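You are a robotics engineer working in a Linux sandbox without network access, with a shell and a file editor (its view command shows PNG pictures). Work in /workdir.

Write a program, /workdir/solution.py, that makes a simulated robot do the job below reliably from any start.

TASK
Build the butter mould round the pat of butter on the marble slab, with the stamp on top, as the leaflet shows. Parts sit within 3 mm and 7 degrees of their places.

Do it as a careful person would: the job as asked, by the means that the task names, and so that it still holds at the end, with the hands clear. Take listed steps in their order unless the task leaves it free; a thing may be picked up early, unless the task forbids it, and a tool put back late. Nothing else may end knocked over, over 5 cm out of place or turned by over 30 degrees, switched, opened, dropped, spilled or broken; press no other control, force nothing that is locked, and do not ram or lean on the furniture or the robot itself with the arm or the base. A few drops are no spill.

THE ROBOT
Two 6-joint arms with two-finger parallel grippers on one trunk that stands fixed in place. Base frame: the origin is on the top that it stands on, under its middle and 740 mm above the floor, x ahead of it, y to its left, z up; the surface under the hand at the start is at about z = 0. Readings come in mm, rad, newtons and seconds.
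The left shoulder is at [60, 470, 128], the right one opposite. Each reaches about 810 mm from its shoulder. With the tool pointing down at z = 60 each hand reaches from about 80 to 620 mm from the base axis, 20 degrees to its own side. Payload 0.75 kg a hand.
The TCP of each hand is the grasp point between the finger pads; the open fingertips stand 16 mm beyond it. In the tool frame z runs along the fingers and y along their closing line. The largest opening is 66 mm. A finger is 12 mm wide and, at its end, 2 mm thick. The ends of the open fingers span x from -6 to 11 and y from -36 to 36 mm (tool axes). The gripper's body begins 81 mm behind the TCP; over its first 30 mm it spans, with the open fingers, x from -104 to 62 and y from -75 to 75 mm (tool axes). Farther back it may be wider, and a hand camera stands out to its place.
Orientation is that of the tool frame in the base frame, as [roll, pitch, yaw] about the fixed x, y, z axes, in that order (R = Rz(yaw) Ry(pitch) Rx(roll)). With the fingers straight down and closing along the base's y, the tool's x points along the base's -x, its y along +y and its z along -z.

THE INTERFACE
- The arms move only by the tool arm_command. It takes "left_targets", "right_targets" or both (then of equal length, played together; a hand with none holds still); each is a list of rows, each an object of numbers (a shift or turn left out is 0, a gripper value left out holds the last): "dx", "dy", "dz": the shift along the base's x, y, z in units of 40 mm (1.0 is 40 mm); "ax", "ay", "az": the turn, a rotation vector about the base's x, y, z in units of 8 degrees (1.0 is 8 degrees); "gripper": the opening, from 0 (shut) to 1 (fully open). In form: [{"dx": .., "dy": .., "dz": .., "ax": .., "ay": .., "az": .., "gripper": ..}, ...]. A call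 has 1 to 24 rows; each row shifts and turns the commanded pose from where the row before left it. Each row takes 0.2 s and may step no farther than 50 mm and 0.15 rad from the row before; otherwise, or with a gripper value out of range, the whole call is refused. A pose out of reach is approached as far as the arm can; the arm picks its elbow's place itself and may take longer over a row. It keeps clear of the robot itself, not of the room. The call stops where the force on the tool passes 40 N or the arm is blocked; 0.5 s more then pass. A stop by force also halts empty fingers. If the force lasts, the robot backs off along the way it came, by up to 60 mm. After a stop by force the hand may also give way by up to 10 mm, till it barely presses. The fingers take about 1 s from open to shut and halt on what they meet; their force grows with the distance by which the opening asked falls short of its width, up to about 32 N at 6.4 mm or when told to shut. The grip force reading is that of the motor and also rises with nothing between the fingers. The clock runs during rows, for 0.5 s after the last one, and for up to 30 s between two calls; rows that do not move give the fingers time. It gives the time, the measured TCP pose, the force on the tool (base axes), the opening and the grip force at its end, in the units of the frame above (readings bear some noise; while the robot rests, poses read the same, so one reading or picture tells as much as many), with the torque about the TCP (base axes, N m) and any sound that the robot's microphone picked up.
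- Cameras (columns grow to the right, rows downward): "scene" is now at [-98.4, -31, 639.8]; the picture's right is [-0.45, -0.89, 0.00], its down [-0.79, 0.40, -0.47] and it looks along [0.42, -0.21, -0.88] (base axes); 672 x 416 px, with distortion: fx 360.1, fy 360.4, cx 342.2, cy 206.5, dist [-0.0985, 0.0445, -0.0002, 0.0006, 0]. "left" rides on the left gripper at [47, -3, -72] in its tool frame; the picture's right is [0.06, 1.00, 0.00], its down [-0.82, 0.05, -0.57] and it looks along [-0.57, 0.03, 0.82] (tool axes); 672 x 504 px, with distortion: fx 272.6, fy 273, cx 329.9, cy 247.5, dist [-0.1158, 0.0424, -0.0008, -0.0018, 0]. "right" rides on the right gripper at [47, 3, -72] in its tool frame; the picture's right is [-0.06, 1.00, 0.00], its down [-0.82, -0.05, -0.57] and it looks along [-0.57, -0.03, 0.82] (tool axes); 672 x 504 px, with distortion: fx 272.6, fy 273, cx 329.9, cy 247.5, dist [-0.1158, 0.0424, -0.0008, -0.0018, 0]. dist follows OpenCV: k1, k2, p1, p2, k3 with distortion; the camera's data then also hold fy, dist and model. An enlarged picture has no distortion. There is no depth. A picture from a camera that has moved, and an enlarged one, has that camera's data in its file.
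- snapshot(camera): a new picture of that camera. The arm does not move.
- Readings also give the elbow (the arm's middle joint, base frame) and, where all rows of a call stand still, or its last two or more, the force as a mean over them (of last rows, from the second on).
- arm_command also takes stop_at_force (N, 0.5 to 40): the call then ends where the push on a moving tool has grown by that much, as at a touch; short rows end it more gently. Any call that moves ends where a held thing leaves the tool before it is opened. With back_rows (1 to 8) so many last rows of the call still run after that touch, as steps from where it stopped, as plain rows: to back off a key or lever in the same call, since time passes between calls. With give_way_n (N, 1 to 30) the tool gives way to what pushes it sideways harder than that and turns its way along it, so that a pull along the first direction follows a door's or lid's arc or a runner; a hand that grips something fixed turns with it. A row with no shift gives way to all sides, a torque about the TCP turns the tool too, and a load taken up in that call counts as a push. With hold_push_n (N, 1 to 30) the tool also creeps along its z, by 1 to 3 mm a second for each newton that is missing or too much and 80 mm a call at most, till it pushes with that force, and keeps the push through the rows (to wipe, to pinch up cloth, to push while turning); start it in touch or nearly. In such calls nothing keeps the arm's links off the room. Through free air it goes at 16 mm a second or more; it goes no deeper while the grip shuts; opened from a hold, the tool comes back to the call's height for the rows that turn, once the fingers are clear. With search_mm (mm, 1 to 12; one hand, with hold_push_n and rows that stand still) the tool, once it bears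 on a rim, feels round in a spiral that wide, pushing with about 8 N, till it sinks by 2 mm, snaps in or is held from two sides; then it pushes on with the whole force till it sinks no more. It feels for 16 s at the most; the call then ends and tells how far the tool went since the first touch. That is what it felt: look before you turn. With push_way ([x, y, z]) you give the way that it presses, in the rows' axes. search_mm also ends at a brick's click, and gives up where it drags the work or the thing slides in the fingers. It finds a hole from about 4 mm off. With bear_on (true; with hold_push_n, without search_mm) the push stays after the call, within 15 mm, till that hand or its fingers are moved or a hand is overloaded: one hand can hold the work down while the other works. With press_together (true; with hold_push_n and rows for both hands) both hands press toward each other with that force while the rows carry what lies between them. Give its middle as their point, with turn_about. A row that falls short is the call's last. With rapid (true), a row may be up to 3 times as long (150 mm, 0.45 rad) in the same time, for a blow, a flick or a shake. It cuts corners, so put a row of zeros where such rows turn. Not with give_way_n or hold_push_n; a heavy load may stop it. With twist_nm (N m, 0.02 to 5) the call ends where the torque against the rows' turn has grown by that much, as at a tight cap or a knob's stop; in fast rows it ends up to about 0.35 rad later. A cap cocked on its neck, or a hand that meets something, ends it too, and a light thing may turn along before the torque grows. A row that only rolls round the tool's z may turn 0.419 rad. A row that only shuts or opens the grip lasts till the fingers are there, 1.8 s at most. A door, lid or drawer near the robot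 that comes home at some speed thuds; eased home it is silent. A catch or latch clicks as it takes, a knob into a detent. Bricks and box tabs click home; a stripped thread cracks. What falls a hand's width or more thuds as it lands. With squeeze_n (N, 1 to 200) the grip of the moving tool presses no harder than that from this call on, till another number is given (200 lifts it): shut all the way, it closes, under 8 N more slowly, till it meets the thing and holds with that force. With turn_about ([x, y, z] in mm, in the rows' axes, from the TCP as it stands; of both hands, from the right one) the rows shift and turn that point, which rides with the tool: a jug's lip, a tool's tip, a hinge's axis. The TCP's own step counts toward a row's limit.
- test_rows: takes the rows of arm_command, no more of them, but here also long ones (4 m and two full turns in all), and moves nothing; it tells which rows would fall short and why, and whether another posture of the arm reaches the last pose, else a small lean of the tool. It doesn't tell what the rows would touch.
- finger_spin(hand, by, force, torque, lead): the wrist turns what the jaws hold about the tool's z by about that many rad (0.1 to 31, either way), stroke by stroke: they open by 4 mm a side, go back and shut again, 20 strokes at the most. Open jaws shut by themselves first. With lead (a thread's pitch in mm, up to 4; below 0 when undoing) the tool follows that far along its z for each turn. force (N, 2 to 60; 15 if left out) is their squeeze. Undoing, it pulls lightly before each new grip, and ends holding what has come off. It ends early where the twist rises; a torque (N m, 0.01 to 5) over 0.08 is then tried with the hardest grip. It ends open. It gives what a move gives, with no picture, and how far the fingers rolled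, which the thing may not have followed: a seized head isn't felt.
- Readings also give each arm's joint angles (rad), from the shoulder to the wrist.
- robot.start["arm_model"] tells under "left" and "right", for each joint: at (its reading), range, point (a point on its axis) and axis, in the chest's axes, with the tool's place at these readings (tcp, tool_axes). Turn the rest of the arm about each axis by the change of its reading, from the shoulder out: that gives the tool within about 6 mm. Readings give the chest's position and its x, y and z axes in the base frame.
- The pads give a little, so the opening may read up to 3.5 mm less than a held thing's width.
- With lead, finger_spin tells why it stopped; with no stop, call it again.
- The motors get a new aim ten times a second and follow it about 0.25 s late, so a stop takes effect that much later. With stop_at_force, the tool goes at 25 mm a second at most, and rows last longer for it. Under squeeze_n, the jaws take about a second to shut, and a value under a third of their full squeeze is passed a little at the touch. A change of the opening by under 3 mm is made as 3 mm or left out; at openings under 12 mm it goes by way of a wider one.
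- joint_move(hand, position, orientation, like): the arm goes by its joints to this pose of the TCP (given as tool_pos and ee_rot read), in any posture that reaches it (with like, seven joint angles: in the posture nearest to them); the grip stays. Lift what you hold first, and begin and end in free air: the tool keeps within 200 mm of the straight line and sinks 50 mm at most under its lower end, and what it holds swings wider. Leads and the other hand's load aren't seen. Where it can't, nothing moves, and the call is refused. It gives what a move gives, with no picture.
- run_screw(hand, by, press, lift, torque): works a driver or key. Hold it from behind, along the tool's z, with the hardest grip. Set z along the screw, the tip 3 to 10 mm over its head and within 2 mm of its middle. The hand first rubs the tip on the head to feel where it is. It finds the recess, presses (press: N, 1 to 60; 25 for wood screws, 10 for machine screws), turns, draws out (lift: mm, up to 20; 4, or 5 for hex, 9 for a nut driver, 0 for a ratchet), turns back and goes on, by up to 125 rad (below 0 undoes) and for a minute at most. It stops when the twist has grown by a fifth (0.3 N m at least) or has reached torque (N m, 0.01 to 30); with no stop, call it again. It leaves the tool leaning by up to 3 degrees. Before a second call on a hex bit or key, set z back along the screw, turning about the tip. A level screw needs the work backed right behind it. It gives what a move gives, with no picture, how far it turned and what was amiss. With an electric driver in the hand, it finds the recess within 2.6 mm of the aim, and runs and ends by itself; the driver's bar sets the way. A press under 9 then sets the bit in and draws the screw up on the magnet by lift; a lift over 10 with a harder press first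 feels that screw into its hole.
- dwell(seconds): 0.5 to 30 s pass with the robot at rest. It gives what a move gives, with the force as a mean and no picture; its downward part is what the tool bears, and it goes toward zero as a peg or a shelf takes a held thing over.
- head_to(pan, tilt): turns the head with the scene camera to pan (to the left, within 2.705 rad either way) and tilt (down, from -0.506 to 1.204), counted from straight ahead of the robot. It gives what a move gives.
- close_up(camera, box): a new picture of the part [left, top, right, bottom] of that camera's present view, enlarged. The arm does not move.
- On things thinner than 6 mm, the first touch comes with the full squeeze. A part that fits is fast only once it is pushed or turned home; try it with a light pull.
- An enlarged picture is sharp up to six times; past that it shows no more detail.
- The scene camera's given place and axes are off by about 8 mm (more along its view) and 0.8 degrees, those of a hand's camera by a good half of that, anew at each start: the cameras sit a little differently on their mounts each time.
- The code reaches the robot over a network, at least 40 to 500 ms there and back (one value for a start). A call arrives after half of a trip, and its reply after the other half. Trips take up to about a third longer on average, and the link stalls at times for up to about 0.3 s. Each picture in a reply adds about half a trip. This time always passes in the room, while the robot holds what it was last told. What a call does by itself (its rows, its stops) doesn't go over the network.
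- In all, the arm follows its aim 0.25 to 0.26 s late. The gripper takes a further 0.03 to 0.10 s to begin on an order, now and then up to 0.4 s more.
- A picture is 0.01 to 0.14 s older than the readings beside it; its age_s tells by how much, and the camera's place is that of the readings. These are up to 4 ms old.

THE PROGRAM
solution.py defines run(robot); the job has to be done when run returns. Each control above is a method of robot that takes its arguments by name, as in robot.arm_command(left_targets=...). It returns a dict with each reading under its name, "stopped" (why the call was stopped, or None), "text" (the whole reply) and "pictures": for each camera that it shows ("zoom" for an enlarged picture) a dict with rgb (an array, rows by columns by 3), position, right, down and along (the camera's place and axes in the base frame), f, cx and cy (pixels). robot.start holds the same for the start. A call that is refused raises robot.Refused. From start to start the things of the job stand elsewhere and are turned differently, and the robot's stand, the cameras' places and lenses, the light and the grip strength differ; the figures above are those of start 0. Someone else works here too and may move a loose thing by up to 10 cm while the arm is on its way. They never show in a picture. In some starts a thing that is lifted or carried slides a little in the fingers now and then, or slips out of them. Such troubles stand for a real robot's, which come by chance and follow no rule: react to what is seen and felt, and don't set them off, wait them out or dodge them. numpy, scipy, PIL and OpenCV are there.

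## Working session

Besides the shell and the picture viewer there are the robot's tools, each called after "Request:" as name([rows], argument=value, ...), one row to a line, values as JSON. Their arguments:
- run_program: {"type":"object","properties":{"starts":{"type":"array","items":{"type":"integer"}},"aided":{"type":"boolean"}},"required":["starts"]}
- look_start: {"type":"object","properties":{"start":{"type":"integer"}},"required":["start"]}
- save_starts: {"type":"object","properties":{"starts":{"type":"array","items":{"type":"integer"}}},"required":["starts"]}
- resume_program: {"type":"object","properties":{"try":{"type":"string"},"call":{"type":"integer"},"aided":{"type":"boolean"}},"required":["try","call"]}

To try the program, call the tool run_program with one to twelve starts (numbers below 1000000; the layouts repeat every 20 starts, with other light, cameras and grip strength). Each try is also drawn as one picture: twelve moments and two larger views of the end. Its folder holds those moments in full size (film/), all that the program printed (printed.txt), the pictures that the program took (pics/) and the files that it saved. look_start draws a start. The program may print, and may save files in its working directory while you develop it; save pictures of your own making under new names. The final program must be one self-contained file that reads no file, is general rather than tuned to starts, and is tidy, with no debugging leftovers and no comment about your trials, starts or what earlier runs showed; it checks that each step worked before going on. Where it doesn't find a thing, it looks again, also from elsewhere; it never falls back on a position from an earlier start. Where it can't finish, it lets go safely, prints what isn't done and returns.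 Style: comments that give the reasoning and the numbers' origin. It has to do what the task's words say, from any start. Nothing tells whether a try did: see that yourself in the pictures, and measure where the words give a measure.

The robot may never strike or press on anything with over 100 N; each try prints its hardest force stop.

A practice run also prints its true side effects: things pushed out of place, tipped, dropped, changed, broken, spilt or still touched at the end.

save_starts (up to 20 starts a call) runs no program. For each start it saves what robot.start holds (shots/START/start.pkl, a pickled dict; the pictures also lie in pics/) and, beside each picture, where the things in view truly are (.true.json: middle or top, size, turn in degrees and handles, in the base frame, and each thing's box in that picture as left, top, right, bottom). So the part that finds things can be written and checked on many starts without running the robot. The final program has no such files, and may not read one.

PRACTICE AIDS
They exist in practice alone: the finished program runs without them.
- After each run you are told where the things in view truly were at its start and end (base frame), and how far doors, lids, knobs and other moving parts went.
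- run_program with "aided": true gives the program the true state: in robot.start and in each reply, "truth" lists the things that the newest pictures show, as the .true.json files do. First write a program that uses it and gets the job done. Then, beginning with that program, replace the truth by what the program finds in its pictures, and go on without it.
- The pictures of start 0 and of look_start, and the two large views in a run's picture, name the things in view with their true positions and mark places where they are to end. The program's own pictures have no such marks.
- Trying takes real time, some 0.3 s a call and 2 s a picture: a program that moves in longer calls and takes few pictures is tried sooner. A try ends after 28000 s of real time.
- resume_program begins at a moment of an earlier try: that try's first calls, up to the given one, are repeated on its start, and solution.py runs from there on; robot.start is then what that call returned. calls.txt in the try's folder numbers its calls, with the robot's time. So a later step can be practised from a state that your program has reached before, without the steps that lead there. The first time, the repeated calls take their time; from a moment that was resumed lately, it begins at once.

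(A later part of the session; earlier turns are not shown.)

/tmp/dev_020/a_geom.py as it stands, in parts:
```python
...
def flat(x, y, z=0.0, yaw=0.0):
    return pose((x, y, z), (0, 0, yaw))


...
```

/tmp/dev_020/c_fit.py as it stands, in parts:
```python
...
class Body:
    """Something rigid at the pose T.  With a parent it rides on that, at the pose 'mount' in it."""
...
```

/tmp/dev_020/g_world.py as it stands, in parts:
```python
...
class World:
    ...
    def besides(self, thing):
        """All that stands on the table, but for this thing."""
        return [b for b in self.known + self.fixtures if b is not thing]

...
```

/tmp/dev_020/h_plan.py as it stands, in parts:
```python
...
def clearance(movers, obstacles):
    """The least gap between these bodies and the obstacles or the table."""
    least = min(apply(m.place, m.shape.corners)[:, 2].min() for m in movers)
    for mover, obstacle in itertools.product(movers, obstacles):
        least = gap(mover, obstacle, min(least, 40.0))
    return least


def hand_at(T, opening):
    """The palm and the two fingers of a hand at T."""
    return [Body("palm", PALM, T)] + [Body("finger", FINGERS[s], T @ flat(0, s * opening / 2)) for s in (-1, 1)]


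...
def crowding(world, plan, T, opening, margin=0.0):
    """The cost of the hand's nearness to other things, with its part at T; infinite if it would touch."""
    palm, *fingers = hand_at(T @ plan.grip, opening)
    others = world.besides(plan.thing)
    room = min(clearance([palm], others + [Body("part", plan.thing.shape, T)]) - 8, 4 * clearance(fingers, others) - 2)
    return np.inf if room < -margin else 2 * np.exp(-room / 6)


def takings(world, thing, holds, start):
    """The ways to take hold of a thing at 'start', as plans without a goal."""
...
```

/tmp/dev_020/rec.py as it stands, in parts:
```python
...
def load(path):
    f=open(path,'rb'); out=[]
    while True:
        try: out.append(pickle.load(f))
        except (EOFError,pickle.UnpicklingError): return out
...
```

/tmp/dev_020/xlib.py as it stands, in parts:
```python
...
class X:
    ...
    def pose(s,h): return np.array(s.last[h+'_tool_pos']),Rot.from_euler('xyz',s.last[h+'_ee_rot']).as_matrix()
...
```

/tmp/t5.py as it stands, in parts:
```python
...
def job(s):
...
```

```bash
cd /workdir; cat > /tmp/t6.py <<'EOF'
import sys; sys.path.insert(0,'/tmp')
from t5 import *
j=job(6); w=j.world
w.pat.T=w.slab.T@flat(0,0,24); w.sides[1].T=w.slab.T@flat(0,-30.5,14)
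b=w.sides[0]; b.put(None,LOOSE)
b.T=flat(157,-177,5.5,-102*DEG)@pose(turn=(np.pi/2,0,0))@pose(-SIDE.middle)
for h in SPARE_HOLDS[SIDE]:
    n=0;ok=0;best=[]
    for p in takings(w,b,[h],b.T):
        n+=1; c=crowding(w,p,b.T,h.opening)
        palm,*f=hand_at(b.T@p.grip,h.opening)
        best.append((p.arm.name[0],round(np.arccos(-(b.T@p.grip)[2,2])/DEG),round(clearance([palm],w.besides(b)+[Body('p',b.shape,b.T)]),1),round(clearance(f,w.besides(b)),1),round(c,1)))
    print(h.width,h.cost,n,best if h.width>20 and h.cost<4 else '')
EOF
python3 /tmp/t6.py
```

```text
11.0 1 0 
11.0 4 0 
11.0 4 0 
11.0 3 0 
11.0 6 0 
11.0 6 0 
62.0 1 23 [('l', 60, np.float64(-41.9), np.float64(0.2), inf), ('l', 52, np.float64(-24.4), np.float64(1.2), inf), ('l', 45, np.float64(-20.8), np.float64(1.2), inf), ('l', 38, np.float64(-21.0), np.float64(1.2), inf), ('l', 30, np.float64(-22.3), np.float64(1.2), inf), ('l', 23, np.float64(-20.6), np.float64(1.2), inf), ('l', 60, np.float64(-25.6), np.float64(1.2), inf), ('l', 52, np.float64(-13.2), np.float64(1.2), inf), ('l', 45, np.float64(-7.9), np.float64(1.2), inf), ('l', 38, np.float64(-4.0), np.float64(1.2), inf), ('l', 30, np.float64(0.0), np.float64(1.2), inf), ('r', 60, np.float64(-41.9), np.float64(0.2), inf), ('r', 52, np.float64(-24.4), np.float64(1.2), inf), ('r', 45, np.float64(-20.8), np.float64(1.2), inf), ('r', 38, np.float64(-21.0), np.float64(1.2), inf), ('r', 30, np.float64(-22.3), np.float64(1.2), inf), ('r', 23, np.float64(-20.6), np.float64(1.2), inf), ('r', 15, np.float64(-10.3), np.float64(1.2), inf), ('r', 8, np.float64(2.4), np.float64(1.2), inf), ('r', 0, np.float64(16.8), np.float64(1.2), np.float64(1.3)), ('r', 7, np.float64(29.0), np.float64(1.2), np.float64(1.2)), ('r', 15, np.float64(39.2), np.float64(1.2), np.float64(1.2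)), ('r', 22, 40.0, np.float64(1.2), np.float64(1.2))]
62.0 4 24 
62.0 4 20 
62.0 3 23 [('l', 60, np.float64(-38.6), np.float64(0.2), inf), ('l', 52, np.float64(-22.4), np.float64(4.5), inf), ('l', 45, np.float64(-17.9), np.float64(4.5), inf), ('l', 38, np.float64(-18.7), np.float64(4.5), inf), ('l', 30, np.float64(-22.3), np.float64(4.5), inf), ('l', 23, np.float64(-19.0), np.float64(4.5), inf), ('l', 60, np.float64(-22.9), np.float64(4.5), inf), ('l', 52, np.float64(-12.4), np.float64(4.5), inf), ('l', 45, np.float64(-7.9), np.float64(4.5), inf), ('l', 38, np.float64(-7.6), np.float64(4.5), inf), ('l', 30, np.float64(-1.7), np.float64(4.5), inf), ('r', 60, np.float64(-38.6), np.float64(0.2), inf), ('r', 52, np.float64(-22.4), np.float64(4.5), inf), ('r', 45, np.float64(-17.9), np.float64(4.5), inf), ('r', 38, np.float64(-18.7), np.float64(4.5), inf), ('r', 30, np.float64(-22.3), np.float64(4.5), inf), ('r', 23, np.float64(-19.0), np.float64(4.5), inf), ('r', 15, np.float64(-7.5), np.float64(4.5), inf), ('r', 8, np.float64(5.4), np.float64(4.5), inf), ('r', 0, np.float64(20.1), np.float64(4.5), np.float64(0.3)), ('r', 7, np.float64(32.3), np.float64(4.5), np.float64(0.1)), ('r', 15, 40.0, np.float64(4.5), np.float64(0.1)), ('r', 22, 40.0, np.float64(4.5), np.float64(0.1))]
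62.0 6 24 
62.0 6 20 
```

```bash
cd /workdir; cat > /tmp/fz.py <<'EOF'
import sys,glob,re; sys.path.insert(0,'/workdir/dev')
import numpy as np
np.set_printoptions(precision=1,suppress=True,linewidth=200)
import pickle
rows=[]
for d in sorted(glob.glob('runs/019_*')+glob.glob('runs/020_*')):
    log=open(d+'/log.txt').read()
    free={int(n):[float(x) for x in v.split()] for n,v in re.findall(r'\[(\d+)\]     move \[(.*)\]',log)}
    f=open(d+'/rec.pkl','rb'); i=0
    while True:
        try: n,k,r=pickle.load(f)
        except EOFError: break
        if i in free and n=='arm_command':
            a='left' if 'left_targets' in k else 'right'
            rows.append((d,i,r[a+'_force'],r[a+'_width'],r[a+'_joint angles'],sum(x.get('dz',0) for x in k[a+'_targets'])*40))
        i+=1
pickle.dump(rows,open('/tmp/fz.pkl','wb'))
F=np.array([r[2] for r in rows]); print(len(F),np.percentile(F[:,2],[0,1,5,50,95,99,99.7,100]))
for r in rows:
    if r[2][2]>4: print(r)
EOF
python3 /tmp/fz.py; cat /tmp/mkstates.log
```

```text
715 [-4.2 -3.5 -2.7  0.1  2.7 19.7 30.3 32.8]
('runs/019_start9', 39, [2.4, -4.9, 4.6], 43.4, [1.166, 0.784, 0.0, 0.974, -0.274, 1.213, 0.831], 0.41862418385983347)
('runs/020_start3', 354, [-2.6, 0.9, 15.7], 6.7, [0.88, 0.157, 0.0, 2.08, -0.635, 0.677, 1.356], -19.04071483383177)
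('runs/020_start3', 355, [-2.3, 1.2, 17.1], 6.7, [0.88, 0.157, 0.0, 2.082, -0.641, 0.674, 1.367], -3.6008556230774786)
('runs/020_start3', 356, [0.6, -0.4, 19.8], 6.7, [0.88, 0.157, 0.0, 2.082, -0.642, 0.674, 1.361], -2.4426656822420227)
('runs/020_start3', 357, [1.4, 1.4, 18.5], 6.7, [0.881, 0.157, 0.0, 2.08, -0.642, 0.677, 1.36], -2.199161576783382)
('runs/020_start3', 360, [2.8, -1.8, 18.9], 6.7, [0.937, 0.155, 0.0, 2.15, -0.927, 0.649, 1.662], -2.1215651110031786)
('runs/020_start3', 361, [4.9, -2.3, 27.2], 6.7, [0.941, 0.155, 0.0, 2.155, -0.946, 0.646, 1.677], -4.293752514185627)
('runs/020_start3', 362, [5.6, -2.7, 29.3], 6.7, [0.937, 0.152, 0.0, 2.159, -0.941, 0.639, 1.674], -3.2588486554763563)
('runs/020_start3', 363, [7.7, -3.0, 30.0], 6.7, [0.937, 0.152, 0.0, 2.159, -0.941, 0.637, 1.674], -2.2844321290583878)
('runs/020_start3', 366, [9.1, -4.8, 25.3], 6.7, [0.983, 0.155, 0.0, 2.217, -1.164, 0.658, 1.955], -0.9336321705967234)
('runs/020_start3', 367, [3.2, 3.0, 30.3], 6.7, [0.99, 0.159, 0.0, 2.215, -1.169, 0.668, 1.951], -0.18100362416029733)
('runs/020_start3', 368, [1.4, 2.8, 32.8], 7.0, [0.99, 0.161, 0.0, 2.213, -1.162, 0.665, 1.934], -2.6539924633666208)
('runs/020_start3', 369, [4.7, -1.2, 32.7], 7.0, [0.984, 0.161, 0.0, 2.215, -1.159, 0.656, 1.932], -3.8700231410275023)
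Looking again: the right arm stopped: stopped in row 9 (right hand): the held thing left the tool; the commanded pose is now the measured one
Looking again: no arm can bring the long side
Looking again: no arm can bring the long side
Looking again: no arm can bring the long side
Looking again: no arm can bring the long side
Looking again: no arm can bring the long side
Looking again: no arm can bring the long side
Looking again: no arm can bring the long side
Looking again: no arm can bring the long side
Looking again: no arm can bring the long side
Looking again: no arm can bring the long side
Looking again: no arm can bring the long side
Looking again: no arm can bring the long side
Looking again: no arm can bring the long side
Looking again: no arm can bring the long side
Looking again: no arm can bring the long side
Not finished.  Not in place: long side, short end, short end, stamp
020_start6 223 224
Looking again: the short end does not go all the way down
Looking again: the short end does not go all the way down
Looking again: not seen where expected: short end
Looking again: not seen where expected: short end
Looking again: not seen where expected: short end
Looking again: the short end does not get to where it should
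Looking again: not seen where expected: stamp
The mould is built.
020_start3 537 538
```

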